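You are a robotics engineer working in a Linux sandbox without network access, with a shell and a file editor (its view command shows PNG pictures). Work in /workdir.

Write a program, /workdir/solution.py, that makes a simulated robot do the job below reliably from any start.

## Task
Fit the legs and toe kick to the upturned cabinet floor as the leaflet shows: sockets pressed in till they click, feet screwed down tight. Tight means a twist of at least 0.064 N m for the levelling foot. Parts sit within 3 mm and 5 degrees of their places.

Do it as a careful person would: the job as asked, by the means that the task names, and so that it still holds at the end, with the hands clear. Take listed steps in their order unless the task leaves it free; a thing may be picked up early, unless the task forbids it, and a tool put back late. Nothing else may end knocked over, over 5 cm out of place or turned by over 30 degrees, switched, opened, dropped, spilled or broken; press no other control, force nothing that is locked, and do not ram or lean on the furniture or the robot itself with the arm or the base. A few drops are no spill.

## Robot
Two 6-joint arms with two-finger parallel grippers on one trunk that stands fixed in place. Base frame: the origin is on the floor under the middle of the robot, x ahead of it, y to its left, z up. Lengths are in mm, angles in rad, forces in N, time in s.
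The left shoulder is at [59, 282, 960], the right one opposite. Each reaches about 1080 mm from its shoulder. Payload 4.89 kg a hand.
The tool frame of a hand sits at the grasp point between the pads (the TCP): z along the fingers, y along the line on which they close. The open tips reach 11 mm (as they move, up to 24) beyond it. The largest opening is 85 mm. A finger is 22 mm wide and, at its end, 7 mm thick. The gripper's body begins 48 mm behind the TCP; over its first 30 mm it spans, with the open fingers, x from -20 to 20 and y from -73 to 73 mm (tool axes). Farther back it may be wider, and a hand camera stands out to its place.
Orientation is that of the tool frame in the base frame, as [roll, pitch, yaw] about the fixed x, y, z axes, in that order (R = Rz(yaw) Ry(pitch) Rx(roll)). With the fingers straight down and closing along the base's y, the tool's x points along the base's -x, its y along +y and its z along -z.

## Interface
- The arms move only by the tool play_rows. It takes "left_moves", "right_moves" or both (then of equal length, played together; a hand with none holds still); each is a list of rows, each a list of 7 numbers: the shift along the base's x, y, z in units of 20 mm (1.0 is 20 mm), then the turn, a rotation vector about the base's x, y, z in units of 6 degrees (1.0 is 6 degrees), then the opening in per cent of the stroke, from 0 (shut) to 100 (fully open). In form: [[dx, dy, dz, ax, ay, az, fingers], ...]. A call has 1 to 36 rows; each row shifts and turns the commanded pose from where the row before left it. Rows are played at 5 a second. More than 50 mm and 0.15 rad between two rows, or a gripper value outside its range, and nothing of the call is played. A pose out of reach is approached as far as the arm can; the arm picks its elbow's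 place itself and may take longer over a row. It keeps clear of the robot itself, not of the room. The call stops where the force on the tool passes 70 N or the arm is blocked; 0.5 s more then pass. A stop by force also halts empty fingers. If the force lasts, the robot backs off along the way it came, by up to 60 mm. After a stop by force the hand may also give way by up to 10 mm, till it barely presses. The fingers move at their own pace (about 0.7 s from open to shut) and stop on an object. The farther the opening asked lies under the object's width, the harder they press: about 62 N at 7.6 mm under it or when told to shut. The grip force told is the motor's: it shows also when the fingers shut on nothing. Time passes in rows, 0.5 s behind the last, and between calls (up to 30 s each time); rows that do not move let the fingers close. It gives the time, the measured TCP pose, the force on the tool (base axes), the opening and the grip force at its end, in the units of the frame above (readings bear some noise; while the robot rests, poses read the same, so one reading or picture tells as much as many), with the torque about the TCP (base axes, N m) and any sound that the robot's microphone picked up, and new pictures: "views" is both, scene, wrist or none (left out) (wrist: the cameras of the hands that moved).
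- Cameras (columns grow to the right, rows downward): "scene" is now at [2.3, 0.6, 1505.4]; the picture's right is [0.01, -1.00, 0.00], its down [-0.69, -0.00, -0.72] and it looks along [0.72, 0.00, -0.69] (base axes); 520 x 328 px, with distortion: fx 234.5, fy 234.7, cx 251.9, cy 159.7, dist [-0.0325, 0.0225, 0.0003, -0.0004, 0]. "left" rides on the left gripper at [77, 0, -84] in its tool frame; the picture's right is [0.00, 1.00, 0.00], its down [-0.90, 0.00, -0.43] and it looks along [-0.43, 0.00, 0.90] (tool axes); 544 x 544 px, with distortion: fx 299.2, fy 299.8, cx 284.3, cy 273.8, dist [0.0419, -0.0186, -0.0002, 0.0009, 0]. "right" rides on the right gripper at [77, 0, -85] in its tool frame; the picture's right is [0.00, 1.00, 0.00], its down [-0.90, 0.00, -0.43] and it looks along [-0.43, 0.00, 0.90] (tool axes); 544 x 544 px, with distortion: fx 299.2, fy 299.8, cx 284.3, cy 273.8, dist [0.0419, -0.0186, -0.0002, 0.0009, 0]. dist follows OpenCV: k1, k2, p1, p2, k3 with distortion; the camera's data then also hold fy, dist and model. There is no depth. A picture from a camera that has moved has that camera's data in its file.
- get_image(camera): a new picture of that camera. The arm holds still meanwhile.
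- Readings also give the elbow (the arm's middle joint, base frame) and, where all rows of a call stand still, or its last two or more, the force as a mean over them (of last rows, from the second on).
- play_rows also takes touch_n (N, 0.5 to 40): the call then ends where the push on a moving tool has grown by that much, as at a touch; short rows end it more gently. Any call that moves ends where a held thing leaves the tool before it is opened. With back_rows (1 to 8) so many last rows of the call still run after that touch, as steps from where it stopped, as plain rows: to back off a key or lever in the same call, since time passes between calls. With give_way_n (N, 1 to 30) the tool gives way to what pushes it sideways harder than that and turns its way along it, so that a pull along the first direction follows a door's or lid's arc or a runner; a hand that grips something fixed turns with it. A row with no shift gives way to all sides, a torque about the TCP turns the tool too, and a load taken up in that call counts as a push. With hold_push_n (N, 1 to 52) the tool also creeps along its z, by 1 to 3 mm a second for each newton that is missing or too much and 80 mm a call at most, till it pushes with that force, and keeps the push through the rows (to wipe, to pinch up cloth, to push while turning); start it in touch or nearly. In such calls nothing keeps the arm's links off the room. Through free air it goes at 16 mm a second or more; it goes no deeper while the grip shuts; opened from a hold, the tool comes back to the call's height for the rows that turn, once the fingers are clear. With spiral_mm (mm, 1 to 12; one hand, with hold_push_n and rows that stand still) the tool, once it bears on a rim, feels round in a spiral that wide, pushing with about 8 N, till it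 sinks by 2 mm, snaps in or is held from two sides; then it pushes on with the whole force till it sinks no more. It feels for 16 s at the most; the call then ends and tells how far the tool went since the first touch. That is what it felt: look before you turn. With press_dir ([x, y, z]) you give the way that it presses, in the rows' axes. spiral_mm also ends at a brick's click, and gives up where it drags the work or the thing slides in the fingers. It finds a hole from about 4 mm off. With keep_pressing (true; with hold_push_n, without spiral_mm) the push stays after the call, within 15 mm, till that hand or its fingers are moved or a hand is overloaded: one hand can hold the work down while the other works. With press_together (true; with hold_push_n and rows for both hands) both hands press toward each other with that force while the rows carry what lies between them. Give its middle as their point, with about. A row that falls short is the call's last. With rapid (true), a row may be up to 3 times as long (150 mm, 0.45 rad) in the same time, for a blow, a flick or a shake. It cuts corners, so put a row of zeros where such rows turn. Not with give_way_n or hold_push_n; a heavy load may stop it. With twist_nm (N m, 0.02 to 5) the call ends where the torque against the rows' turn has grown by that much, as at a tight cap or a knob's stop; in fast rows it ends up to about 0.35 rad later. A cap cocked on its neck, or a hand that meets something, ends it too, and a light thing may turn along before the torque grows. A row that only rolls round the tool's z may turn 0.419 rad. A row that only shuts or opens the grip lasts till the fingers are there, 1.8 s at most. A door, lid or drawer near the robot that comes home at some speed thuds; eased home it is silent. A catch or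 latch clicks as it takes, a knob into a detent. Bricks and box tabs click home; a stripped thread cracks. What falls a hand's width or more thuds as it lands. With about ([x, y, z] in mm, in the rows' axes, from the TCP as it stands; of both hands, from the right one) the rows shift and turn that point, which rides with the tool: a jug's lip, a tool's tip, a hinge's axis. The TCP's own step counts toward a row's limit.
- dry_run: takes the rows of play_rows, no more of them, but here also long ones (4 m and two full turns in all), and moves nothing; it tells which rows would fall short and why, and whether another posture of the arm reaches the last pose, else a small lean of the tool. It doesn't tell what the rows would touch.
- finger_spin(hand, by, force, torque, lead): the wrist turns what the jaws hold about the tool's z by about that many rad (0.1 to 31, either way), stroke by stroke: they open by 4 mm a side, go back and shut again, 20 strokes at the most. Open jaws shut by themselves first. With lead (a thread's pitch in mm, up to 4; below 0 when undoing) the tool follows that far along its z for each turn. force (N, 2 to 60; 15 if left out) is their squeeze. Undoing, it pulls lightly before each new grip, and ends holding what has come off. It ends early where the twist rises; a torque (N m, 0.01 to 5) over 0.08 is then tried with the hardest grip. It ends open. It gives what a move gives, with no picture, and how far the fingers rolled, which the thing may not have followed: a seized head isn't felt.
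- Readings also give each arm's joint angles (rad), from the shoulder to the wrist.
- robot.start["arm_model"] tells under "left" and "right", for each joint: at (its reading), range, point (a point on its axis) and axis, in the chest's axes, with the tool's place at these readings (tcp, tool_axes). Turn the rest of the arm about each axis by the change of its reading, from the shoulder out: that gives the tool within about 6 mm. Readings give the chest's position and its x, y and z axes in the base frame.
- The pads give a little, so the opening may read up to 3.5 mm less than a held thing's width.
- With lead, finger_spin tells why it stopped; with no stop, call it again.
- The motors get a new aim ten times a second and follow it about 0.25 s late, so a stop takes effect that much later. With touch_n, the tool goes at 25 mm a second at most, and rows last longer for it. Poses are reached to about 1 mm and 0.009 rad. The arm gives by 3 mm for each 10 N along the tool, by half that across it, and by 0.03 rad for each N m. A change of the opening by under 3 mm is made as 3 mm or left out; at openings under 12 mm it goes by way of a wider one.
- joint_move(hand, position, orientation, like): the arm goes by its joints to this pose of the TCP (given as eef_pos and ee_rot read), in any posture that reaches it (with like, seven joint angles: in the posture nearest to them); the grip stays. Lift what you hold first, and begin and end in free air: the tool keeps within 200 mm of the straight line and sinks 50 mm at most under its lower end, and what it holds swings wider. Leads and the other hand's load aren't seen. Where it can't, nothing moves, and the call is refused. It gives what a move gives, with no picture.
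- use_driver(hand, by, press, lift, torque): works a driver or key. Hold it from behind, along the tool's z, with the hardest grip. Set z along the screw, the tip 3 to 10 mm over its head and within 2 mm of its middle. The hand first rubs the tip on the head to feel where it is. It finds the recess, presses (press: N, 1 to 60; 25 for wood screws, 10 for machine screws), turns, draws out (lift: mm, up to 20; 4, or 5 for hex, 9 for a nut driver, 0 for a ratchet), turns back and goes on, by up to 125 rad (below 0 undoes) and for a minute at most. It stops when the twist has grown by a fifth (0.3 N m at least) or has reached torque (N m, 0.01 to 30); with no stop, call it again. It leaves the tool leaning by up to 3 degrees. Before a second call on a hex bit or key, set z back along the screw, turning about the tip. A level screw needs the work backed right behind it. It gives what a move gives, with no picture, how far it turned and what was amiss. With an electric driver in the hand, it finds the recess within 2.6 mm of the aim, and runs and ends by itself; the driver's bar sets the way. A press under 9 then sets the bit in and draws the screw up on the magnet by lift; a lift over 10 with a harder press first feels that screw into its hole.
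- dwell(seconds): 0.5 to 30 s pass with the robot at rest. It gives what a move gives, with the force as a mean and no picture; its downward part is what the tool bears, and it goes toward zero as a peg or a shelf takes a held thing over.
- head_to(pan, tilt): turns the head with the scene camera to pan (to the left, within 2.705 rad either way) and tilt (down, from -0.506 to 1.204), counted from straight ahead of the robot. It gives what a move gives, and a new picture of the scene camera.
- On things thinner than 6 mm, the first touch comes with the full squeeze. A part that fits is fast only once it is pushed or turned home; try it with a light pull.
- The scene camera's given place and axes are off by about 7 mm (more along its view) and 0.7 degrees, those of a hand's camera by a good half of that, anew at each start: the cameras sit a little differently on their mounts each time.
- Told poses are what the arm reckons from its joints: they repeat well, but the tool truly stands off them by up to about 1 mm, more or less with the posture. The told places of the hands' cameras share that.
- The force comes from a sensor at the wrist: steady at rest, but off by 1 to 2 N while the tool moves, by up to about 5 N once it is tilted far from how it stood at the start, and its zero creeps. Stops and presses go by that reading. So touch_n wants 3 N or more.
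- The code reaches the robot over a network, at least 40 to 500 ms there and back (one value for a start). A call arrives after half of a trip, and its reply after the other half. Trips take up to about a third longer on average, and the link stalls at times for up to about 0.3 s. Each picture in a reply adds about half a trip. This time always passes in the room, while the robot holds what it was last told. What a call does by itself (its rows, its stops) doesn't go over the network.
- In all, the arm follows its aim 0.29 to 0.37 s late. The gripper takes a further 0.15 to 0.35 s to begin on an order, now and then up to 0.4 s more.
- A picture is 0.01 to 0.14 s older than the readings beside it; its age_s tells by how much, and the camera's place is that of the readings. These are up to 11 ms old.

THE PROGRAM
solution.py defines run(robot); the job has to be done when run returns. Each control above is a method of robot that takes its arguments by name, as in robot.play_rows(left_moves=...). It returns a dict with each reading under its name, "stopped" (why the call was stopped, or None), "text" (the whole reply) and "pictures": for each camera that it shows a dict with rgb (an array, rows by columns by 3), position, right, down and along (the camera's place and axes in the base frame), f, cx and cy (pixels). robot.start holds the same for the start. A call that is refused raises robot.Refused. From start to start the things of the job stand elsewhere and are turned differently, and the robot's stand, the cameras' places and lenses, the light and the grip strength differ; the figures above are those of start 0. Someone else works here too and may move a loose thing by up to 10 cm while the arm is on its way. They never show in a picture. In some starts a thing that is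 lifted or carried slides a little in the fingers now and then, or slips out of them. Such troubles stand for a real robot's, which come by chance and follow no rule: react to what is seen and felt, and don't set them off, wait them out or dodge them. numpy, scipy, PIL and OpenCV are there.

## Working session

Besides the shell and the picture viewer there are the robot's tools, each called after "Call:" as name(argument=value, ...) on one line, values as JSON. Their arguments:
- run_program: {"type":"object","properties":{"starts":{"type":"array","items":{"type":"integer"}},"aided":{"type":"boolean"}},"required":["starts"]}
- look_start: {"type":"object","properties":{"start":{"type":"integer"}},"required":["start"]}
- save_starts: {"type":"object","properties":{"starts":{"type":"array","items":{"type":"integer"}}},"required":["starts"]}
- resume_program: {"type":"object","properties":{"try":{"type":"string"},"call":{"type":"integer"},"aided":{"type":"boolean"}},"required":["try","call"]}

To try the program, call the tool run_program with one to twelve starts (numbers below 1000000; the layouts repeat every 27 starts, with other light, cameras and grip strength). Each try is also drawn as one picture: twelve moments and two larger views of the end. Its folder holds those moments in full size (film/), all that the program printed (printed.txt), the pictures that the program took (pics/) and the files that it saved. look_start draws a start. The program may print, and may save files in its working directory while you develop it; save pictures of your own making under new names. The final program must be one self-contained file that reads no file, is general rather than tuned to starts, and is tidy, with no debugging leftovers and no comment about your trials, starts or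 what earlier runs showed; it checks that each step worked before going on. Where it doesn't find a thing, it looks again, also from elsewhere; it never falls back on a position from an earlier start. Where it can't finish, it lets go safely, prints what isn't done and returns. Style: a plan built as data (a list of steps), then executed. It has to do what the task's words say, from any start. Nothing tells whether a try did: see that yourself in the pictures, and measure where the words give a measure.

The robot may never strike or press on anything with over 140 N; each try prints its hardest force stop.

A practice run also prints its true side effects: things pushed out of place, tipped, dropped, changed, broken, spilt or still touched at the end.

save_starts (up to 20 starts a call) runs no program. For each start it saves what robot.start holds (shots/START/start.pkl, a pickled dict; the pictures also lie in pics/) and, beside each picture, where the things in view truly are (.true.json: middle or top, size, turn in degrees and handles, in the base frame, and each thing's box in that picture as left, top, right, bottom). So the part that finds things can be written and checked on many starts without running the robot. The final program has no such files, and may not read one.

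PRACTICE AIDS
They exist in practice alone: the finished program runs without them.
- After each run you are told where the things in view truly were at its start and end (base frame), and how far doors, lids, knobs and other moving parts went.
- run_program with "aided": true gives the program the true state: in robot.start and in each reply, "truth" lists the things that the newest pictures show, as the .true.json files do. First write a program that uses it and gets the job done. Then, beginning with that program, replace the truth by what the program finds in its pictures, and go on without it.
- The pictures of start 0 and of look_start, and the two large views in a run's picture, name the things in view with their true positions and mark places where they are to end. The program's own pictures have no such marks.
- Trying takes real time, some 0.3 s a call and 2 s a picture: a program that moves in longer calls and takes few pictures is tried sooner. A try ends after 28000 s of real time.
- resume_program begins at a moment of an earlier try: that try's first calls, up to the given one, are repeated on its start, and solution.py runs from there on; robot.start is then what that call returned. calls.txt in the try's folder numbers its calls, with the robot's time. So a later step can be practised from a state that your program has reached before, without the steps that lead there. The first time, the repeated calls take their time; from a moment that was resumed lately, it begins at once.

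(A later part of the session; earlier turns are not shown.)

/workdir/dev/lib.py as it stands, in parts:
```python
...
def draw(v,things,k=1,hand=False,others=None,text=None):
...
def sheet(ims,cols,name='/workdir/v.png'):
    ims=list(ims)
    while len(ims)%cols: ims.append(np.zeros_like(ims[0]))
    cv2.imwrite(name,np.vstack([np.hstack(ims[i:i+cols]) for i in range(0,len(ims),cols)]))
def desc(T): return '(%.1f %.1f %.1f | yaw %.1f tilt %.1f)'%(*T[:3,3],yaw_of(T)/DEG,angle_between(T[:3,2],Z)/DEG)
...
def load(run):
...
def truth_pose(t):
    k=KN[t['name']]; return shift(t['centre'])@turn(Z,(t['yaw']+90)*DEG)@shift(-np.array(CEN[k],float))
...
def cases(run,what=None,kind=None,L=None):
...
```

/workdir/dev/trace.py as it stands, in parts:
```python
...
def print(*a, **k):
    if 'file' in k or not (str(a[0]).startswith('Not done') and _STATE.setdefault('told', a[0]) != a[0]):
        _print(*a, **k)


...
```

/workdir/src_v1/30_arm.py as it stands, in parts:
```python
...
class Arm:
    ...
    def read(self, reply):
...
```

```bash
cd /workdir; cat mk.sh dev/trace.py dev/rec.py dev/lib.py dev/ed.py dev/calls.py dev/gs.sh dev/replay.py; ls runs | tail -20; ls runs/013_start11
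```

```text
#!/bin/bash
# mk.sh [final]
cd /workdir
if [ "$1" = final ]; then cat src/*.py > solution.py; else cat src/*.py dev/trace.py dev/rec.py > solution.py; fi
python -c "import ast;ast.parse(open('solution.py').read())" && wc -l solution.py


import time as _time, traceback as _tb
_STATE = {'n': 0, 'clock': 0.0, 'truth': None}


def _log(*a):
    with open('trace.txt', 'a') as f:
        print('[%d %.0f]' % (_STATE['n'], _STATE['clock']), *a, file=f)


def _d(T):
    return '(%.1f %.1f %.1f y%.1f t%.1f)' % (*T[:3, 3], yaw_of(T) / DEG, angle_between(T[:3, 2], Z) / DEG)


def _m(a, b):
    return '%s %s' % (np.round(place_of(b - a), 1), np.round(turn_between(a, b) / DEG, 1))


def _wrap(owner, name, before=None, after=None):
    old = getattr(owner, name) if owner else globals()[name]

    def new(*a, **k):
        note = before(*a, **k) if before else None
        try:
            out = old(*a, **k)
        except Exception as e:
            if not hasattr(e, '_told'):
                e._told = True
                _log('  !!', name, type(e).__name__, e, '' if isinstance(e, Setback) else _tb.format_exc())
            raise
        if after:
            after(note, out, *a, **k)
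        return out
    setattr(owner, name, new) if owner else globals().__setitem__(name, new)


_lean = lambda T: angle_between(axis_of(T), -Z) / DEG
np.set_printoptions(suppress=True, precision=2, linewidth=200)


def _stepped(n, o, s, step):
    if step.name.startswith('find'):
        _log('  panel', _d(s.bench.panel.pose), 'mount', _m(np.eye(4), getattr(s, step.arguments[0]).mount))
    if step.name.startswith('list'):
        _log('  loose', *['\n      %s %s %.2f' % (t.kind.name, _d(t.pose), t.merit) for t in s.bench.loose], 'unexpl', np.round(s.bench.unexplained).tolist())


_wrap(Job, 'carry_out', lambda s, step: _log('==', step.name), _stepped)


def _recovering(s, e):
    _log('  RECOVER', e)
    _STATE['setbacks'] = _STATE.get('setbacks', 0) + 1
    if _STATE['setbacks'] > 7:
        raise _Abort


class _Abort(Exception):
    pass


_wrap(Job, 'recover', _recovering)
_run0 = run


def run(robot):
    try:
        _run0(robot)
    except _Abort:
        print('aborted')


_wrap(Job, 'look_around', lambda s, p: _log('  look_around', np.round(p)),
      lambda n, o, s, p: _log('  loose', *['%s %s %.2f;' % (t.kind.name, _d(t.pose), t.merit) for t in s.bench.loose if length(t.middle - p) < 200], 'unexpl', np.round(s.bench.unexplained).tolist()))
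_wrap(Job, 'pick_up', lambda s, t: _log('  pick', t.arm.name, t.part.kind.name, _d(t.part.pose), 'lean %.0f w %.1f cost %.1f' % (_lean(t.tool), t.width, t.cost), '' if t.rest is None else 'REST ' + _d(t.rest)),
      lambda n, o, s, t: _log('  lifted w %.1f' % t.arm.width))
_wrap(Job, 'behold', lambda s, arm, part, *a: part.pose.copy(),
      lambda n, o, s, arm, part, *a: _log('  behold', part.kind.name, _m(n, part.pose), 'merit %.2f' % agreement(part, [arm.view], s.bench.things(part))[0], 'local', _d(s.bench.local(part.pose))))
_wrap(Job, 'gauge', lambda s, arm: arm.load().pose,
      lambda n, o, s, arm: _log('  gauge', _m(n, arm.load().pose), 'merit %.2f' % agreement(arm.load(), [arm.view], s.bench.things())[0]))
_wrap(Bench, 'track', lambda b, *a: b.panel.pose.copy(), lambda n, o, b, v, others=(): _log('  track', _m(n, b.panel.pose), 'merit %.2f n %d' % agreement(b.panel, v, [*b.things(), *others])))
_wrap(Job, 'line_up', None, lambda n, o, s, arm, *a: _log('  lined up lean %.0f' % _lean(o), 'part', _d(s.bench.local(arm.load(o).pose))))
_wrap(Job, 'lower', lambda s, arm, *a, **k: arm.force.copy(), lambda n, o, s, arm, *a, **k: _log('  lower short %.1f' % o, 'F', arm.force - n, arm.stopped[:20], arm.heard))
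_wrap(Job, 'insert', None, lambda n, o, s, arm, kind, tool, se: _log('  insert', o, _m(tool, arm.pose)))
_wrap(Job, 'accept', None, lambda n, o, s, kind, place: o and _log('  accepted'))
_wrap(None, 'plan_strokes', None, lambda n, o, *a: _log('  strokes', o.arm.name, 'lean %.0f span %.1f entry %.1f' % (_lean(o.grip), o.first - o.last, o.entry - o.last)))


def _played(n, o, arm, path=(), opening=None, rest=0, look=False, **options):
    if set(options) - {'touch_n'} or (not o and 'touch_n' not in options):
        _log('    play', len(path), options, 'z %.1f' % arm.pose[2, 3], 'F', arm.force, 'Tz %.2f' % arm.torque[2], 'w %.1f' % arm.width, arm.stopped[:60], arm.heard)


_wrap(Arm, 'play', None, _played)

_print = print


def print(*a, **k):
    if 'file' in k or not (str(a[0]).startswith('Not done') and _STATE.setdefault('told', a[0]) != a[0]):
        _print(*a, **k)


def _case(what, job, arm, thing, extra=None):
    import pickle
    with open('cases.pkl', 'ab') as f:
        pickle.dump(dict(what=what, n=_STATE['n'], side=arm.name, mount=arm.mount, wood=arm.wood, kind=thing.kind.name, pose=thing.pose.copy(), extra=extra,
                         panel=job.bench.panel.pose.copy(), fitted=[(k.name, p, t.pose.copy()) for (k, p), t in job.bench.fitted.items()],
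                         others=[(t.kind.name, t.pose.copy()) for t in job.bench.things(thing)]), f)


_wrap(Job, 'gauge', lambda s, arm: _case('gauge', s, arm, arm.load()))
_wrap(Job, 'behold', lambda s, arm, part, *a: _case('behold', s, arm, part, a))
_wrap(Job, 'pick_up', lambda s, t: _case('pick', s, t.arm, t.part, (t.tool, t.width)))


import pickle as _pickle


class _Recorder:
    def __init__(self, robot):
        self._robot, self.Refused, self.start = robot, robot.Refused, robot.start
        self._save('start', {}, robot.start)

    def _save(self, name, asked, reply):
        reply = dict(reply)
        reply['pictures'] = {k: {**v, 'rgb': cv2.imencode('.png', v['rgb'])[1]} for k, v in (reply.get('pictures') or {}).items()}
        if '_STATE' in globals():
            _STATE.update(n=_STATE['n'] + (name != 'start'), clock=reply.get('clock', 0))
        with open('log.pkl', 'ab') as f:
            _pickle.dump((name, asked, reply), f)

    def __getattr__(self, name):
        def call(**asked):
            reply = getattr(self._robot, name)(**asked)
            self._save(name, asked, reply)
            return reply
        return call


_run = run


def run(robot):
    _run(_Recorder(robot))
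import pickle,sys,glob,time,os
for _f in sorted(glob.glob('/workdir/src/*.py')):
    exec(compile(open(_f).read(),_f,'exec'))
np.set_printoptions(suppress=True,precision=2,linewidth=200)
class FakeArm:
    def __init__(s,pose,width,mount=None): s.pose,s.width,s.mount=pose,width,np.eye(4) if mount is None else mount
def oldview(pic,mount=None):
    return View(pic,FakeArm(frame(pic['R'],pic['p']),pic.get('w') or 85,mount))
def canvas(v,k=1,gam=0.75):
    im=(255*(v.picture['rgb'][...,::-1]/255.)**gam).astype(np.uint8)
    return cv2.resize(im,None,fx=k,fy=k,interpolation=cv2.INTER_CUBIC)
def dots(im,uv,k=1,col=(0,255,0),r=6):
    for p in (uv+0.5)*k-0.5: cv2.circle(im,(int(p[0]*8),int(p[1]*8)),r,col,-1,cv2.LINE_AA,3)
def draw(v,things,k=1,hand=False,others=None,text=None):
    im=canvas(v,k)
    for t in things: dots(im,v.pixels(v.shown(t,things if others is None else others)[0]),k)
    if hand:
        m=cv2.resize(v.silhouette([v.gripper]).astype(np.uint8),None,fx=k,fy=k,interpolation=cv2.INTER_NEAREST)
        cv2.drawContours(im,cv2.findContours(m,cv2.RETR_LIST,cv2.CHAIN_APPROX_NONE)[0],-1,(0,0,255),1)
    im=np.ascontiguousarray(im[::-1,::-1])
    if text: cv2.putText(im,text,(4,16),0,0.55,(0,255,255),2)
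    return im
def crop(v,t,others=(),size=240,text=None,show=True,extra=()):
    uv=v.pixels(carried(t.pose,t.kind.corners)); c=(uv.min(0)+uv.max(0))/2; h=np.ptp(uv,axis=0).max()/2+12; k=size/(2*h)
    A=np.array([[-k,0,size/2+k*c[0]],[0,-k,size/2+k*c[1]]])
    im=cv2.warpAffine(canvas(v,1,0.65),A,(size,size),flags=cv2.INTER_CUBIC)
    if show: dots(im,v.pixels(v.shown(t,others)[0])@A[:,:2].T+A[:,2],r=7)
    for e in extra: dots(im,v.pixels(v.shown(e,others)[0])@A[:,:2].T+A[:,2],r=6,col=(0,0,255))
    if text: cv2.putText(im,text,(3,14),0,0.42,(0,255,255),1)
    return im
def sheet(ims,cols,name='/workdir/v.png'):
    ims=list(ims)
    while len(ims)%cols: ims.append(np.zeros_like(ims[0]))
    cv2.imwrite(name,np.vstack([np.hstack(ims[i:i+cols]) for i in range(0,len(ims),cols)]))
def desc(T): return '(%.1f %.1f %.1f | yaw %.1f tilt %.1f)'%(*T[:3,3],yaw_of(T)/DEG,angle_between(T[:3,2],Z)/DEG)
def mdesc(m): return str(m[:3,3].round(2))+str((turn_between(np.eye(4),m)/DEG).round(2))
def load(run):
    d=run if os.path.isdir(run) else glob.glob(f'/workdir/runs/{run}')[0]
    out=[]
    with open(d+'/log.pkl','rb') as f:
        while True:
            try: n,a,r=pickle.load(f)
            except EOFError: break
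            for p in r['pictures'].values(): p['rgb']=cv2.imdecode(p['rgb'],1)
            out.append((n,a,r))
    return out
def mkview(r,side,mount=None):
    R=Rotation.from_euler('xyz',r[side+'_ee_rot']).as_matrix()
    return View(r['pictures'][side],FakeArm(frame(R,r[side+'_eef_pos']),r[side+'_grip_width'],mount))
KN={'leg socket':SOCKET,'cabinet leg':LEG,'toe kick clip':CLIP,'levelling foot':FOOT,'toe kick board':BOARD,'cabinet floor panel':PANEL}
CEN={SOCKET:[0,0,10],LEG:[0,0,42.5],CLIP:[-7,0,17],FOOT:[0,0,18],BOARD:[4,0,51.5],PANEL:[0,0,-9]}
def truth_pose(t):
    k=KN[t['name']]; return shift(t['centre'])@turn(Z,(t['yaw']+90)*DEG)@shift(-np.array(CEN[k],float))
def survey_data(run):
    f=f'/tmp/sd_{run}.pkl'
    L=load(run); D={}; T={}
    for n,a,r in L:
        for t in r.get('truth') or []:
            if t['name'] in KN: T[(t['name'],tuple(t['centre']))]=t
    C=pickle.load(open(f,'rb')) if os.path.exists(f) else {}
    for side in ('left','right'):
        R=[r for n,a,r in L[1:] if side in r['pictures']]
        if side not in C:
            V=[mkview(r,side) for r in R[:4]]; C[side]=calibrated(V,spot_panel(V[:1]))
        D[side]=[mkview(r,side,C[side][0]) for r in R],C[side][1],C[side][0]
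        V=D[side][0]; w=wood_level(V[:4],Thing(PANEL,C[side][1]))
        for v in V: v.arm.wood=w
    pickle.dump(C,open(f,'wb'))
    return D,list(T.values())
STARTS=(1,2,4,5,6,8,11,12,13,14,17,20)
def calib_of(run):
    """mount, wood and panel per arm from a run of the real program (first attempt)"""
    L=load(run); out={}
    for side in ('right','left'):
        R=[r for n,a,r in L[1:] if side in r['pictures']][:4]
        V=[mkview(r,side) for r in R]; m,p=calibrated(V,spot_panel(V[:1])); out[side]=(m,wood_level(V,Thing(PANEL,p)),p)
    def view(i):
        r=L[i][2]; side=[s for s in ('left','right') if s in r['pictures']][0]
        v=mkview(r,side,out[side][0]); v.arm.wood=out[side][1]; return v
    return L,out,view
KK={k.name:k for k in (SOCKET,LEG,CLIP,FOOT,BOARD,LEAFLET,TABLE,PANEL)}
def cases(run,what=None,kind=None,L=None):
    L=L or load(run); out=[]
    with open(f'/workdir/runs/{run}/cases.pkl','rb') as f:
        while True:
            try: c=pickle.load(f)
            except EOFError: break
            if what and c['what']!=what or kind and c['kind']!=kind: continue
            c['thing']=Thing(KK[c['kind']],c['pose']); c['others']=[Thing(KK[n],p) for n,p in c['others']]; c['run']=run
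            r=L[c['n']][2]; c['reply']=r
            if c['side'] in r['pictures']: c['view']=mkview(r,c['side'],c['mount']); c['view'].arm.wood=c['wood']
            out.append(c)
    return out
def sub(f,a,b,n=1):
    f='/workdir/src/'+f if '/' not in f else f
    s=open(f).read(); assert s.count(a)>=1,(f,a); assert n==0 or s.count(a)==n,(f,a,s.count(a)); open(f,'w').write(s.replace(a,b))
def redef(f,name,text,indent='    '):
    """replace a def/class (by name) with text"""
    import re
    f='/workdir/src/'+f; s=open(f).read()
    m=re.search(r'^%s(def|class) %s\b.*?(?=^\n*%s(?:def |class |@|# ---)|^\n*(?:[^ \n])|\Z)'%(indent,name,indent),s[0:],re.S|re.M) if False else None
    lines=s.split('\n'); i=[k for k,l in enumerate(lines) if re.match(r'%s(def|class) %s\b'%(indent,name),l)]; assert len(i)==1,(name,i); i=i[0]
    j=i+1
    while j<len(lines) and (not lines[j].strip() or lines[j].startswith(indent+' ')): j+=1
    while not lines[j-1].strip(): j-=1
    lines[i:j]=text.strip('\n').split('\n') if text.strip() else []
    open(f,'w').write('\n'.join(lines))
exec(open('/workdir/dev/lib.py').read())
L=load(sys.argv[1])
for i in range(int(sys.argv[2]),min(int(sys.argv[3])+1,len(L))):
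    n,a,r=L[i]; s='left' if 'left_moves' in a else 'right'; rows=np.array(a[s+'_moves'])
    print(i,'%.1f'%r['clock'],s[0],len(rows),(rows[:,:3].sum(0)*20).round(1),'rot',(rows[:,3:6].sum(0)*6).round(0),'o%.0f'%(rows[-1,6]*.85),{k:v for k,v in a.items() if 'moves' not in k and k!='press_dir'} or '',np.array(r[s+'_eef_pos']),'F',np.array(r[s+'_force']),'Tz %.2f'%r[s+'_torque'][2],'w',r[s+'_grip_width'],(r['stopped'] or '')[:int(sys.argv[4]) if len(sys.argv)>4 else 30],r.get('heard') or '')
#!/bin/bash
# gs.sh RUNNO kind : one line per carry
for d in /workdir/runs/$1_start*; do awk -v k="$2" -v d=${d##*start} '
/ pick /{on=($0 ~ " pick [a-z]+ " k); if(on){ if(line)print line; match($0,/lean [0-9]+/); line=d" "$1" "substr($4,1,1)" "substr($0,RSTART+5,RLENGTH-5) (($0~/REST/)?"R":"")}}
/==/{on=0}
on&&/ gauge /{s=$0; sub(/.*gauge /,"",s); gsub(/ +/," ",s); sub(/merit /,"",s); line=line" G"s}
on&&/ lined /{line=line" >"$6}
on&&/ lower /{line=line" sh"$5}
on&&/ insert /{s=$0; sub(/.*insert /,"",s); gsub(/ +/," ",s); sub(/\] \[.*/,"]",s); line=line" "s}
on&&/!!/{line=line" !!"}
END{if(line)print line}' $d/trace.txt; done
# replay a recorded run through the current src (checks for python errors as long as the calls match)
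import sys,os,tempfile
exec(open('/workdir/dev/lib.py').read())
L=load(sys.argv[1]); os.chdir(tempfile.mkdtemp())
exec(open('/workdir/dev/trace.py').read())
class End(BaseException): pass
class Rob:
    class Refused(Exception): pass
    start=L[0][2]; i=0
    def play_rows(s,**a):
        s.i+=1
        if s.i>=len(L) or s.i>int(sys.argv[2]): raise End
        _STATE['n']=s.i; _STATE['clock']=L[s.i][2]['clock']
        k=[k for k in a if 'moves' in k][0]; b=L[s.i][1]
        if set(a)!=set(b) or abs(np.sum(a[k],0)-np.sum(b[k],0))[:3].max()>0.3: _log('DIVERGED',{x:y for x,y in a.items() if x!=k},np.sum(a[k],0),{x:y for x,y in b.items() if 'moves' not in x}); raise End
        return L[s.i][2]
try: run(Rob())
except End: pass
print(open('trace.txt').read())
import shutil
if len(sys.argv)>3: shutil.copy('cases.pkl',f'/workdir/runs/{sys.argv[1]}/cases.pkl')
011_start5
011_start7
012_start0
012_start14
012_start2
012_start5
012_start7
012_start8
013_start1
013_start10
013_start11
013_start13
013_start15
013_start17
013_start21
013_start24
013_start26
013_start3
013_start4
013_start9
calls.txt
cases.pkl
film
film.png
log.pkl
pics
printed.txt
solution.py
trace.txt
```

```bash
cd /workdir; for s in 1 3 4 9 10 11 13 15 17 21 24 26; do echo "--- $s"; sed -n '/slide the toe/,$p' runs/013_start$s/trace.txt | cut -c1-190 | grep -v track; done; cat runs/013_start11/printed.txt | head -50
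```

```text
--- 1
[278 900] == slide the toe kick down on the tongues
[278 900]   pick left toe kick (774.9 432.7 750.0 y-90.0 t0.1) lean 0 w 15.6 cost 1.0 
[279 904]   behold toe kick [ 0.6 -0.1  0.1] [ 0.1 -0.   0.2] merit 0.60 local (-0.4 404.9 -18.1 y-89.8 t0.0)
[280 907]   behold toe kick [ 0.  -0.2  0.1] [0. 0. 0.] merit 0.59 local (-0.4 404.6 -18.0 y-89.7 t0.0)
[285 917]   lifted w 16.1
[286 921]   gauge [-0.1 -0.3  0.5] [-0.1  0.3 -0.1] merit 0.82
[287 923]   lined up lean 0 part (-64.0 0.0 0.0 y-0.0 t0.0)
[288 930]   lower short 1.5 F [ 0.6 -0.2  0.7] stopped in row 31 (l 
[288 930]   insert True [0.4 0.2 1.5] [-0.1 -0.   0.2]
[291 937]   behold toe kick [ 0.6 -0.2  1. ] [0.  0.  0.3] merit 0.94 local (-63.4 -0.2 1.0 y0.3 t0.0)
[291 937]   accepted
--- 3
[310 1083] == slide the toe kick down on the tongues
[310 1083]   pick left toe kick (827.0 384.1 749.6 y-90.0 t0.2) lean 0 w 15.6 cost 1.1 
[311 1087]   behold toe kick [ 0.2 -0.5  0.1] [ 0.1 -0.   0. ] merit 0.61 local (-1.4 405.0 -18.4 y-89.7 t0.0)
[312 1090]   behold toe kick [-0.1  0.2  0.2] [ 0.  0. -0.] merit 0.59 local (-1.5 405.3 -18.2 y-89.7 t0.0)
[317 1101]   lifted w 16.0
[318 1105]   gauge [ 1.   0.1 -0.2] [ 0.2  0.6 -0.3] merit 0.67
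[319 1108]   lined up lean 1 part (-64.0 0.0 0.0 y0.0 t0.0)
[320 1115]   lower short 0.7 F [0.5 0.2 0.9] stopped in row 31 (l 
[320 1115]   insert True [0.1 0.4 0.7] [0.4 0.1 0.1]
[323 1123]   behold toe kick [ 0.3 -0.3  0.9] [0.  0.  0.4] merit 0.92 local (-63.7 -0.3 0.9 y0.4 t0.0)
[323 1123]   accepted
--- 4
[315 1032] == slide the toe kick down on the tongues
[315 1032]   pick left toe kick (774.4 336.0 749.8 y-90.0 t0.1) lean 0 w 15.6 cost 1.1 
[316 1036]   behold toe kick [ 0.1 -0.2  0.1] [ 0.1 -0.   0.1] merit 0.59 local (4.4 403.5 -18.1 y-90.1 t0.0)
[317 1038]   behold toe kick [ 0.1 -0.2  0.1] [ 0.   0.  -0.1] merit 0.60 local (4.5 403.3 -18.0 y-90.1 t0.0)
[322 1049]   lifted w 16.1
[323 1053]   gauge [ 0.4 -0.1  0.7] [-0.2 -0.6 -0.1] merit 0.77
[324 1055]   lined up lean 1 part (-64.0 0.0 0.0 y-0.0 t0.0)
[325 1061]   lower short 2.0 F [0.2 0.5 1.6] stopped in row 31 (l 
[325 1061]   insert True [ 0.3 -0.2  2. ] [ 0.  -0.   0.1]
[328 1069]   behold toe kick [0.3 1.1 0.5] [0.  0.  0.4] merit 0.91 local (-63.7 1.1 0.5 y0.4 t0.0)
[328 1069]   accepted
--- 9
[278 909] == slide the toe kick down on the tongues
[278 909]   pick left toe kick (774.1 333.8 749.9 y-90.0 t0.1) lean 0 w 15.6 cost 1.1 
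[279 913]   behold toe kick [ 0.4 -0.5  0.1] [ 0.1 -0.   0. ] merit 0.73 local (2.8 404.6 -18.0 y-90.3 t0.0)
[280 916]   behold toe kick [-0.5  0.1  0.1] [ 0.  0. -0.] merit 0.62 local (2.4 404.8 -17.9 y-90.3 t0.0)
[285 926]   lifted w 16.0
[286 930]   gauge [-0.5  0.2  0.6] [-0.1 -0.3  0. ] merit 0.83
[287 932]   lined up lean 0 part (-64.0 -0.0 0.0 y-0.0 t0.0)
[288 939]   lower short 1.5 F [ 0.4 -0.6  0.4] stopped in row 31 (l 
[288 939]   insert True [-0.3  0.1  1.5] [-0.4 -0.1 -0.1]
[291 947]   behold toe kick [-0.   0.1  0.7] [0. 0. 0.] merit 0.95 local (-64.0 0.1 0.7 y0.0 t0.0)
[291 947]   accepted
--- 10
[319 984] == slide the toe kick down on the tongues
[319 984]   pick left toe kick (775.8 432.9 750.2 y-90.0 t0.2) lean 0 w 15.6 cost 1.0 
[320 988]   behold toe kick [ 0.9 -0.   0.1] [0.2 0.  0.1] merit 0.62 local (1.3 405.1 -17.9 y-90.1 t0.0)
[321 990]   behold toe kick [-0.4 -0.3  0.1] [0. 0. 0.] merit 0.58 local (0.9 404.8 -17.8 y-90.0 t0.0)
[326 1001]   lifted w 15.8
[327 1005]   gauge [-0.  -0.5 -2.3] [-0.   0.5  0. ] merit 0.78
[328 1007]   lined up lean 1 part (-64.0 -0.0 0.0 y-0.0 t0.0)
[329 1014]   lower short -0.8 F [0.2 0.6 2.7] stopped in row 31 (l 
[329 1014]   insert True [ 0.4 -0.3 -0.8] [-0.1  0.   0.4]
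[332 1021]   behold toe kick [ 1.6 -0.8  1. ] [0.  0.  0.4] merit 0.92 local (-62.4 -0.8 1.0 y0.4 t0.0)
[332 1021]   accepted
--- 11
[285 973] == slide the toe kick down on the tongues
[285 973]   pick left toe kick (776.7 333.5 749.8 y-90.0 t0.2) lean 0 w 15.6 cost 1.1 
[286 978]   behold toe kick [ 0.5 -0.5  0.1] [ 0.1  0.1 -0. ] merit 0.61 local (-3.9 403.3 -18.2 y-89.5 t0.0)
[287 980]   behold toe kick [-0.1  0.5  0.1] [0. 0. 0.] merit 0.60 local (-4.0 403.8 -18.1 y-89.5 t0.0)
[292 991]   lifted w 16.0
[293 996]   gauge [1.4 0.  0.7] [ 0.1 -0.1 -0.1] merit 0.82
[294 998]   lined up lean 0 part (-64.0 0.0 0.0 y0.0 t0.0)
[295 1005]   lower short 1.4 F [ 0.4 -0.3  1.6] stopped in row 31 (l 
[295 1005]   insert True [ 0.8 -1.1  1.4] [-0.2  0.  -0. ]
[298 1013]   behold toe kick [ 0.9 -2.1  0.6] [ 0.   0.  -0.4] merit 0.78 local (-63.1 -2.1 0.6 y-0.4 t0.0)
[298 1013]   accepted
--- 13
[321 1060] == slide the toe kick down on the tongues
[321 1060]   pick left toe kick (825.3 385.6 749.9 y-90.0 t0.2) lean 0 w 15.6 cost 1.1 
[322 1064]   behold toe kick [ 0.1 -0.6  0.1] [ 0.2  0.  -0.1] merit 0.54 local (1.4 403.8 -18.0 y-90.2 t0.0)
[323 1066]   behold toe kick [-0.   0.4  0.1] [0.  0.  0.1] merit 0.52 local (1.4 404.2 -17.9 y-90.1 t0.0)
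[328 1077]   lifted w 15.9
[329 1081]   gauge [-1.3  0.   0.7] [-0.1 -0.2 -0.2] merit 0.81
[330 1083]   lined up lean 0 part (-64.0 0.0 0.0 y-0.0 t0.0)
[331 1090]   lower short 1.4 F [0.  0.2 1.4] stopped in row 31 (l 
[331 1090]   insert True [ 0.4 -0.2  1.4] [-0.1  0.   0.3]
[334 1098]   behold toe kick [1.1 0.  0.9] [0.  0.  0.2] merit 0.94 local (-62.9 0.0 0.9 y0.2 t0.0)
[334 1098]   accepted
--- 15
[314 977] == slide the toe kick down on the tongues
[314 977]   pick left toe kick (775.6 333.1 749.8 y-90.0 t0.2) lean 0 w 15.6 cost 1.1 
[315 982]   behold toe kick [ 0.1 -0.1  0. ] [ 0.2  0.  -0. ] merit 0.60 local (2.3 404.9 -18.1 y-90.3 t0.0)
[316 984]   behold toe kick [ 0.  -0.1  0.1] [ 0.  0. -0.] merit 0.57 local (2.4 404.8 -18.0 y-90.3 t0.0)
[321 993]   lifted w 16.0
[322 997]   gauge [-0.4 -0.3  1.1] [-0.3  0.1 -0.1] merit 0.77
[323 999]   lined up lean 0 part (-64.0 0.0 0.0 y0.0 t0.0)
[324 1006]   lower short 1.6 F [ 0.6 -0.7  0.8] stopped in row 31 (l 
[324 1006]   insert True [0.  0.3 1.6] [-0.1  0.1 -0.2]
[327 1013]   behold toe kick [ 0.3 -0.4  0.9] [ 0.   0.  -0.2] merit 0.92 local (-63.7 -0.4 0.9 y-0.2 t0.0)
[327 1013]   accepted
--- 17
[296 990] == slide the toe kick down on the tongues
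[296 990]   pick left toe kick (774.9 434.2 749.8 y-89.9 t0.1) lean 0 w 15.6 cost 1.0 
[297 994]   behold toe kick [0.1 0.4 0. ] [ 0.  -0.1  0.1] merit 0.79 local (-8.4 401.8 -18.1 y-88.3 t0.0)
[298 997]   behold toe kick [ 0.  -1.1  0.1] [-0. -0. -0.] merit 0.58 local (-8.4 400.7 -17.9 y-88.3 t0.0)
[303 1008]   lifted w 16.0
[304 1012]   gauge [ 0.2 -0.5  1.2] [-0.3 -0.1  0.1] merit 0.81
[305 1014]   lined up lean 0 part (-64.0 0.0 0.0 y0.0 t0.0)
[306 1021]   lower short 2.2 F [-0.1  0.6  1. ] stopped in row 31 (l 
[306 1021]   insert True [0.5 0.3 2.2] [0.  0.1 0. ]
[309 1029]   behold toe kick [0.3 0.3 0.9] [0.  0.  0.1] merit 0.93 local (-63.7 0.3 0.9 y0.1 t0.0)
[309 1029]   accepted
--- 21
[278 935] == slide the toe kick down on the tongues
[278 935]   pick left toe kick (775.1 382.9 749.5 y-89.9 t0.1) lean 0 w 15.6 cost 1.0 
[279 939]   behold toe kick [0.5 0.1 0. ] [0.  0.1 0.1] merit 0.70 local (3.6 406.2 -18.5 y-90.4 t0.0)
[280 941]   behold toe kick [-0.2 -0.5  0.1] [-0.   0.   0.1] merit 0.58 local (3.5 405.7 -18.4 y-90.3 t0.0)
[285 952]   lifted w 16.1
[286 956]   gauge [ 0.8 -7.5  1.4] [ 0.  -0.4  0.1] merit 0.81
[287 958]   lined up lean 0 part (-64.0 -0.0 0.0 y-0.0 t0.0)
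[288 964]   lower short 23.8 F [-0.1  0.1  1.5] stopped in row 23 (l 
[289 966]     play 0 {'hold_push_n': 10.0, 'press_dir': [0, 0, -1]} z 877.0 F [-3.5 -2.   6.7] Tz -0.04 w 16.1  
[290 968]   insert False [-0.2  1.  23.4] [-0.1  0.1  0. ]
[293 974]   gauge [0.1 0.1 0. ] [ 0.  -0.1 -0. ] merit 0.82
[294 977]   lined up lean 0 part (-64.0 0.0 0.0 y0.0 t0.0)
[295 982]   lower short 23.7 F [-0.1 -0.3  1. ] stopped in row 23 (l 
[296 985]     play 0 {'hold_push_n': 10.0, 'press_dir': [0, 0, -1]} z 876.7 F [-3.7 -1.5  7. ] Tz -0.05 w 16.1  
[298 995]     play 0 {'hold_push_n': 10.0, 'press_dir': [0, 0, -1], 'spiral_mm': 3} z 855.6 F [ 0.1 -1.3 -1.8] Tz -0.04 w 16.1 stopped in row 10 (left hand): it sank and bears again, or i 
[298 995]   insert True [ 2.5 -3.5  1.9] [ 0.3  0.5 -0.1]
[301 1003]   behold toe kick [0.8 1.8 0.7] [-0.   0.   0.4] merit 0.84 local (-63.1 1.8 0.7 y0.4 t0.0)
[301 1003]   accepted
--- 24
[290 923] == slide the toe kick down on the tongues
[290 923]   pick left toe kick (776.7 384.4 749.5 y-90.0 t0.1) lean 0 w 15.6 cost 1.0 
[291 928]   behold toe kick [ 0.3 -0.3  0. ] [ 0.1  0.  -0. ] merit 0.71 local (0.5 404.7 -18.5 y-90.0 t0.0)
[292 930]   behold toe kick [ 0.3 -0.   0.2] [-0.  0.  0.] merit 0.52 local (0.8 404.7 -18.4 y-90.0 t0.0)
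[297 940]   lifted w 15.8
[298 944]   gauge [-0.  -0.8 -2.8] [-0.1  0.2  0. ] merit 0.74
[299 946]   lined up lean 0 part (-64.0 -0.0 0.0 y-0.0 t0.0)
[300 953]   lower short -2.1 F [-0.4  1.   2.1] stopped in row 31 (l 
[300 953]   insert True [ 0.8 -0.2 -2.1] [-0.2 -0.  -0.1]
[303 960]   behold toe kick [ 1.9 -0.9  1.1] [-0.   0.  -0.3] merit 0.87 local (-62.1 -0.9 1.1 y-0.3 t0.0)
[303 960]   accepted
--- 26
[305 1025] == slide the toe kick down on the tongues
[305 1025]   pick left toe kick (775.7 434.4 749.9 y-90.1 t0.2) lean 0 w 15.6 cost 1.0 
[306 1030]   behold toe kick [ 0.3 -0.4  0.1] [0.2 0.  0. ] merit 0.74 local (3.2 403.4 -18.2 y-90.2 t0.0)
[307 1032]   behold toe kick [-0.2 -0.   0.1] [0. 0. 0.] merit 0.53 local (3.0 403.4 -18.1 y-90.2 t0.0)
[312 1043]   lifted w 16.0
[313 1048]   gauge [0.3 0.  0.9] [-0.3 -0.1 -0.1] merit 0.82
[314 1050]   lined up lean 0 part (-64.0 0.0 0.0 y0.0 t0.0)
[315 1057]   lower short 1.8 F [-0.5  0.4  0.9] stopped in row 31 (l 
[315 1057]   insert True [ 0.2 -0.1  1.8] [-0.2  0.1 -0.2]
[318 1065]   behold toe kick [0.5 0.4 0.9] [0. 0. 0.] merit 0.93 local (-63.5 0.4 0.9 y0.0 t0.0)
[318 1065]   accepted
```

```bash
cd /workdir; cat > dev/b1.py <<'EOF'
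exec(open('/workdir/dev/lib.py').read())
for s in sys.argv[2:]:
    run=f'{sys.argv[1]}_start{s}'
    L=load(run)
    print('---',s)
    C=cases(run,kind='toe kick',L=L)
    for c in C:
        if 'view' not in c or c['what']=='pick': continue
        r=c['reply']; T=r.get('truth') or []
        tb=[t for t in T if t['name']=='toe kick board']; tp=[t for t in T if t['name']=='cabinet floor panel']
        print(c['n'],c['what'],'guess',desc(c['pose']),'panel',desc(c['panel']),'tool',np.array(r['left_eef_pos']))
        for t in tb+tp: print('     truth',t['name'],t['centre'],t['yaw'], desc(truth_pose(t)))
    for t in T: print('        ',t['name'],t['centre'],t['yaw'])
EOF
python dev/b1.py 013 11 21; python - <<'EOF'
exec(open('/workdir/dev/lib.py').read())
L=load('013_start11'); print(L[-3][2].get('truth')); print(L[298][2]['truth'][:3])
EOF
```

```text
--- 11
286 behold guess (776.7 333.5 749.8 | yaw -90.0 tilt 0.2) panel (777.0 -70.3 768.1 | yaw -0.6 tilt 0.0) tool [707.2 329.9 981.4]
     truth toe kick board [775.0, 331.0, 801.0] 180.0 (775.0 335.0 749.5 | yaw -90.0 tilt 0.0)
287 behold guess (777.2 333.0 749.9 | yaw -90.1 tilt 0.0) panel (777.0 -70.3 768.1 | yaw -0.6 tilt 0.0) tool [776.9 332.3 907.1]
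     truth toe kick board [775.0, 331.0, 801.0] 180.0 (775.0 335.0 749.5 | yaw -90.0 tilt 0.0)
293 gauge guess (651.7 -10.0 867.5 | yaw -0.7 tilt 0.3) panel (777.0 -70.3 768.1 | yaw -0.6 tilt 0.0) tool [652.2 -10.  954.3]
     truth toe kick board [656.0, -12.0, 919.0] -91.0 (652.0 -11.9 867.5 | yaw -1.0 tilt 0.0)
     truth cabinet floor panel [776.0, -69.0, 759.0] -91.0 (776.0 -69.0 768.0 | yaw -1.0 tilt 0.0)
298 behold guess (713.0 -69.9 768.0 | yaw -0.6 tilt 0.0) panel (777.0 -70.6 768.0 | yaw -0.6 tilt 0.0) tool [ 647.3  -70.7 1000.8]
     truth toe kick board [716.0, -72.0, 820.0] -91.0 (712.0 -71.9 768.5 | yaw -1.0 tilt 0.0)
     truth cabinet floor panel [776.0, -69.0, 759.0] -91.0 (776.0 -69.0 768.0 | yaw -1.0 tilt 0.0)
         toe kick board [716.0, -72.0, 820.0] -91.0
         cabinet leg [757.0, 36.0, 821.0] -34.0
         cabinet leg [870.0, -175.0, 821.0] -34.0
         cabinet leg [755.0, -174.0, 821.0] -34.0
         cabinet leg [872.0, 35.0, 821.0] -154.0
         toe kick clip [750.0, 35.0, 815.0] -87.0
         toe kick clip [748.0, -175.0, 815.0] -87.0
         leg socket [870.0, -175.0, 778.0] 89.0
         levelling foot [870.0, -175.0, 866.0] 86.0
         leg socket [755.0, -174.0, 778.0] 89.0
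         levelling foot [872.0, 35.0, 866.0] -64.0
         leg socket [872.0, 35.0, 778.0] 89.0
         levelling foot [757.0, 36.0, 866.0] -63.0
         leg socket [757.0, 36.0, 778.0] -91.0
         levelling foot [755.0, -174.0, 866.0] -157.0
         cabinet floor panel [776.0, -69.0, 759.0] -91.0
--- 21
279 behold guess (775.1 382.9 749.5 | yaw -89.9 tilt 0.1) panel (776.2 -23.2 768.0 | yaw 0.6 tilt 0.0) tool [704.9 378.5 981.4]
     truth toe kick board [775.0, 381.0, 801.0] 180.0 (775.0 385.0 749.5 | yaw -90.0 tilt 0.0)
280 behold guess (775.6 383.0 749.5 | yaw -89.8 tilt 0.0) panel (776.2 -23.2 768.0 | yaw 0.6 tilt 0.0) tool [776. 383. 907.]
     truth toe kick board [775.0, 381.0, 801.0] 180.0 (775.0 385.0 749.5 | yaw -90.0 tilt 0.0)
286 gauge guess (651.6 36.3 866.3 | yaw 0.5 tilt 0.1) panel (776.2 -23.2 768.0 | yaw 0.6 tilt 0.0) tool [651.7  36.1 953.6]
     truth toe kick board [656.0, 37.0, 918.0] -90.0 (652.0 37.0 866.5 | yaw 0.0 tilt 0.0)
     truth cabinet floor panel [777.0, -21.0, 759.0] -90.0 (777.0 -21.0 768.0 | yaw 0.0 tilt 0.0)
293 gauge guess (652.3 36.5 867.0 | yaw 0.7 tilt 0.0) panel (776.5 -22.7 767.8 | yaw 0.5 tilt 0.0) tool [652.   43.8 953. ]
     truth toe kick board [656.0, 45.0, 917.0] -89.0 (652.0 44.9 865.5 | yaw 1.0 tilt 0.0)
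     truth cabinet floor panel [777.0, -21.0, 759.0] -90.0 (777.0 -21.0 768.0 | yaw 0.0 tilt 0.0)
301 behold guess (711.7 -23.6 768.0 | yaw 0.5 tilt 0.0) panel (775.7 -23.0 768.0 | yaw 0.5 tilt 0.0) tool [ 648.3  -26.6 1001. ]
     truth toe kick board [717.0, -19.0, 820.0] -90.0 (713.0 -19.0 768.5 | yaw 0.0 tilt 0.0)
     truth cabinet floor panel [777.0, -21.0, 759.0] -90.0 (777.0 -21.0 768.0 | yaw 0.0 tilt 0.0)
         toe kick board [717.0, -19.0, 820.0] -90.0
         cabinet leg [871.0, 84.0, 821.0] 87.0
         cabinet leg [872.0, -125.0, 821.0] -93.0
         cabinet leg [758.0, -126.0, 821.0] 30.0
         cabinet leg [756.0, 83.0, 821.0] 150.0
         toe kick clip [749.0, 84.0, 815.0] -92.0
         toe kick clip [750.0, -126.0, 815.0] -92.0
         leg socket [871.0, 84.0, 778.0] -90.0
         levelling foot [871.0, 84.0, 866.0] -74.0
         leg socket [872.0, -125.0, 778.0] -90.0
         levelling foot [872.0, -125.0, 866.0] -126.0
         leg socket [757.0, -127.0, 778.0] 90.0
         levelling foot [758.0, -126.0, 866.0] 0.0
         leg socket [756.0, 83.0, 778.0] -90.0
         levelling foot [756.0, 84.0, 866.0] 130.0
         cabinet floor panel [777.0, -21.0, 759.0] -90.0
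[{'name': 'toe kick board', 'centre': [716.0, -72.0, 820.0], 'size': [300.0, 24.0, 104.0], 'yaw': -91.0, 'tilt': 0, 'foot_top_z': [767.0, 872.0]}, {'name': 'cabinet leg', 'centre': [757.0, 36.0, 821.0], 'size': [32.0, 32.0, 85.0], 'yaw': -34.0, 'tilt': 0, 'foot_top_z': [778.0, 864.0]}, {'name': 'cabinet leg', 'centre': [870.0, -175.0, 821.0], 'size': [32.0, 32.0, 85.0], 'yaw': -34.0, 'tilt': 0, 'foot_top_z': [779.0, 864.0]}, {'name': 'cabinet leg', 'centre': [755.0, -174.0, 821.0], 'size': [32.0, 32.0, 85.0], 'yaw': -34.0, 'tilt': 0, 'foot_top_z': [779.0, 864.0]}, {'name': 'cabinet leg', 'centre': [872.0, 35.0, 821.0], 'size': [32.0, 32.0, 85.0], 'yaw': -154.0, 'tilt': 0, 'foot_top_z': [778.0, 864.0]}, {'name': 'toe kick clip', 'centre': [750.0, 35.0, 815.0], 'size': [42.0, 56.0, 34.0], 'yaw': -87.0, 'tilt': 0, 'foot_top_z': [797.0, 832.0]}, {'name': 'toe kick clip', 'centre': [748.0, -175.0, 815.0], 'size': [42.0, 56.0, 34.0], 'yaw': -87.0, 'tilt': 0, 'foot_top_z': [798.0, 832.0]}, {'name': 'leg socket', 'centre': [870.0, -175.0, 778.0], 'size': [60.0, 48.0, 40.0], 'yaw': 89.0, 'tilt': 0, 'foot_top_z': [758.0, 798.0]}, {'name': 'levelling foot', 'centre': [870.0, -175.0, 866.0], 'size': [50.0, 50.0, 36.0], 'yaw': 86.0, 'tilt': 0, 'foot_top_z': [848.0, 884.0]}, {'name': 'leg socket', 'centre': [755.0, -174.0, 778.0], 'size': [60.0, 48.0, 40.0], 'yaw': 89.0, 'tilt': 0, 'foot_top_z': [758.0, 798.0]}, {'name': 'levelling foot', 'centre': [872.0, 35.0, 866.0], 'size': [50.0, 50.0, 36.0], 'yaw': -64.0, 'tilt': 0, 'foot_top_z': [848.0, 884.0]}, {'name': 'leg socket', 'centre': [872.0, 35.0, 778.0], 'size': [60.0, 48.0, 40.0], 'yaw': 89.0, 'tilt': 0, 'foot_top_z': [757.0, 798.0]}, {'name': 'levelling foot', 'centre': [757.0, 36.0, 866.0], 'size': [50.0, 50.0, 36.0], 'yaw': -63.0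, 'tilt': 0, 'foot_top_z': [848.0, 884.0]}, {'name': 'leg socket', 'centre': [757.0, 36.0, 778.0], 'size': [60.0, 48.0, 40.0], 'yaw': -91.0, 'tilt': 0, 'foot_top_z': [757.0, 798.0]}, {'name': 'levelling foot', 'centre': [755.0, -174.0, 866.0], 'size': [50.0, 50.0, 36.0], 'yaw': -157.0, 'tilt': 0, 'foot_top_z': [848.0, 884.0]}, {'name': 'cabinet floor panel', 'centre': [776.0, -69.0, 759.0], 'size': [300.0, 270.0, 18.0], 'yaw': -91.0, 'tilt': 0, 'foot_top_z': [749.0, 768.0]}]
[{'name': 'toe kick board', 'centre': [716.0, -72.0, 820.0], 'size': [300.0, 24.0, 104.0], 'yaw': -91.0, 'tilt': 0, 'foot_top_z': [767.0, 872.0]}, {'name': 'cabinet leg', 'centre': [757.0, 36.0, 821.0], 'size': [32.0, 32.0, 85.0], 'yaw': -34.0, 'tilt': 0, 'foot_top_z': [778.0, 864.0]}, {'name': 'cabinet leg', 'centre': [870.0, -175.0, 821.0], 'size': [32.0, 32.0, 85.0], 'yaw': -34.0, 'tilt': 0, 'foot_top_z': [779.0, 864.0]}]
```

```bash
cd /workdir; cat > dev/b2.py <<'EOF'
exec(open('/workdir/dev/lib.py').read())
ims=[]
for s in sys.argv[2:]:
    run=f'{sys.argv[1]}_start{s}'
    C=[c for c in cases(run,kind='toe kick') if 'view' in c and c['what']!='pick']
    g=[c for c in C if c['what']=='gauge'][0]
    for c in (C[0],g,C[-1]):
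        ims.append(draw(c['view'],[c['thing']],others=c['others'],text=f"{s} {c['n']} {c['what']}"))
sheet(ims,3)
EOF
python dev/b2.py 013 11 21
```

```text
(no output)
```

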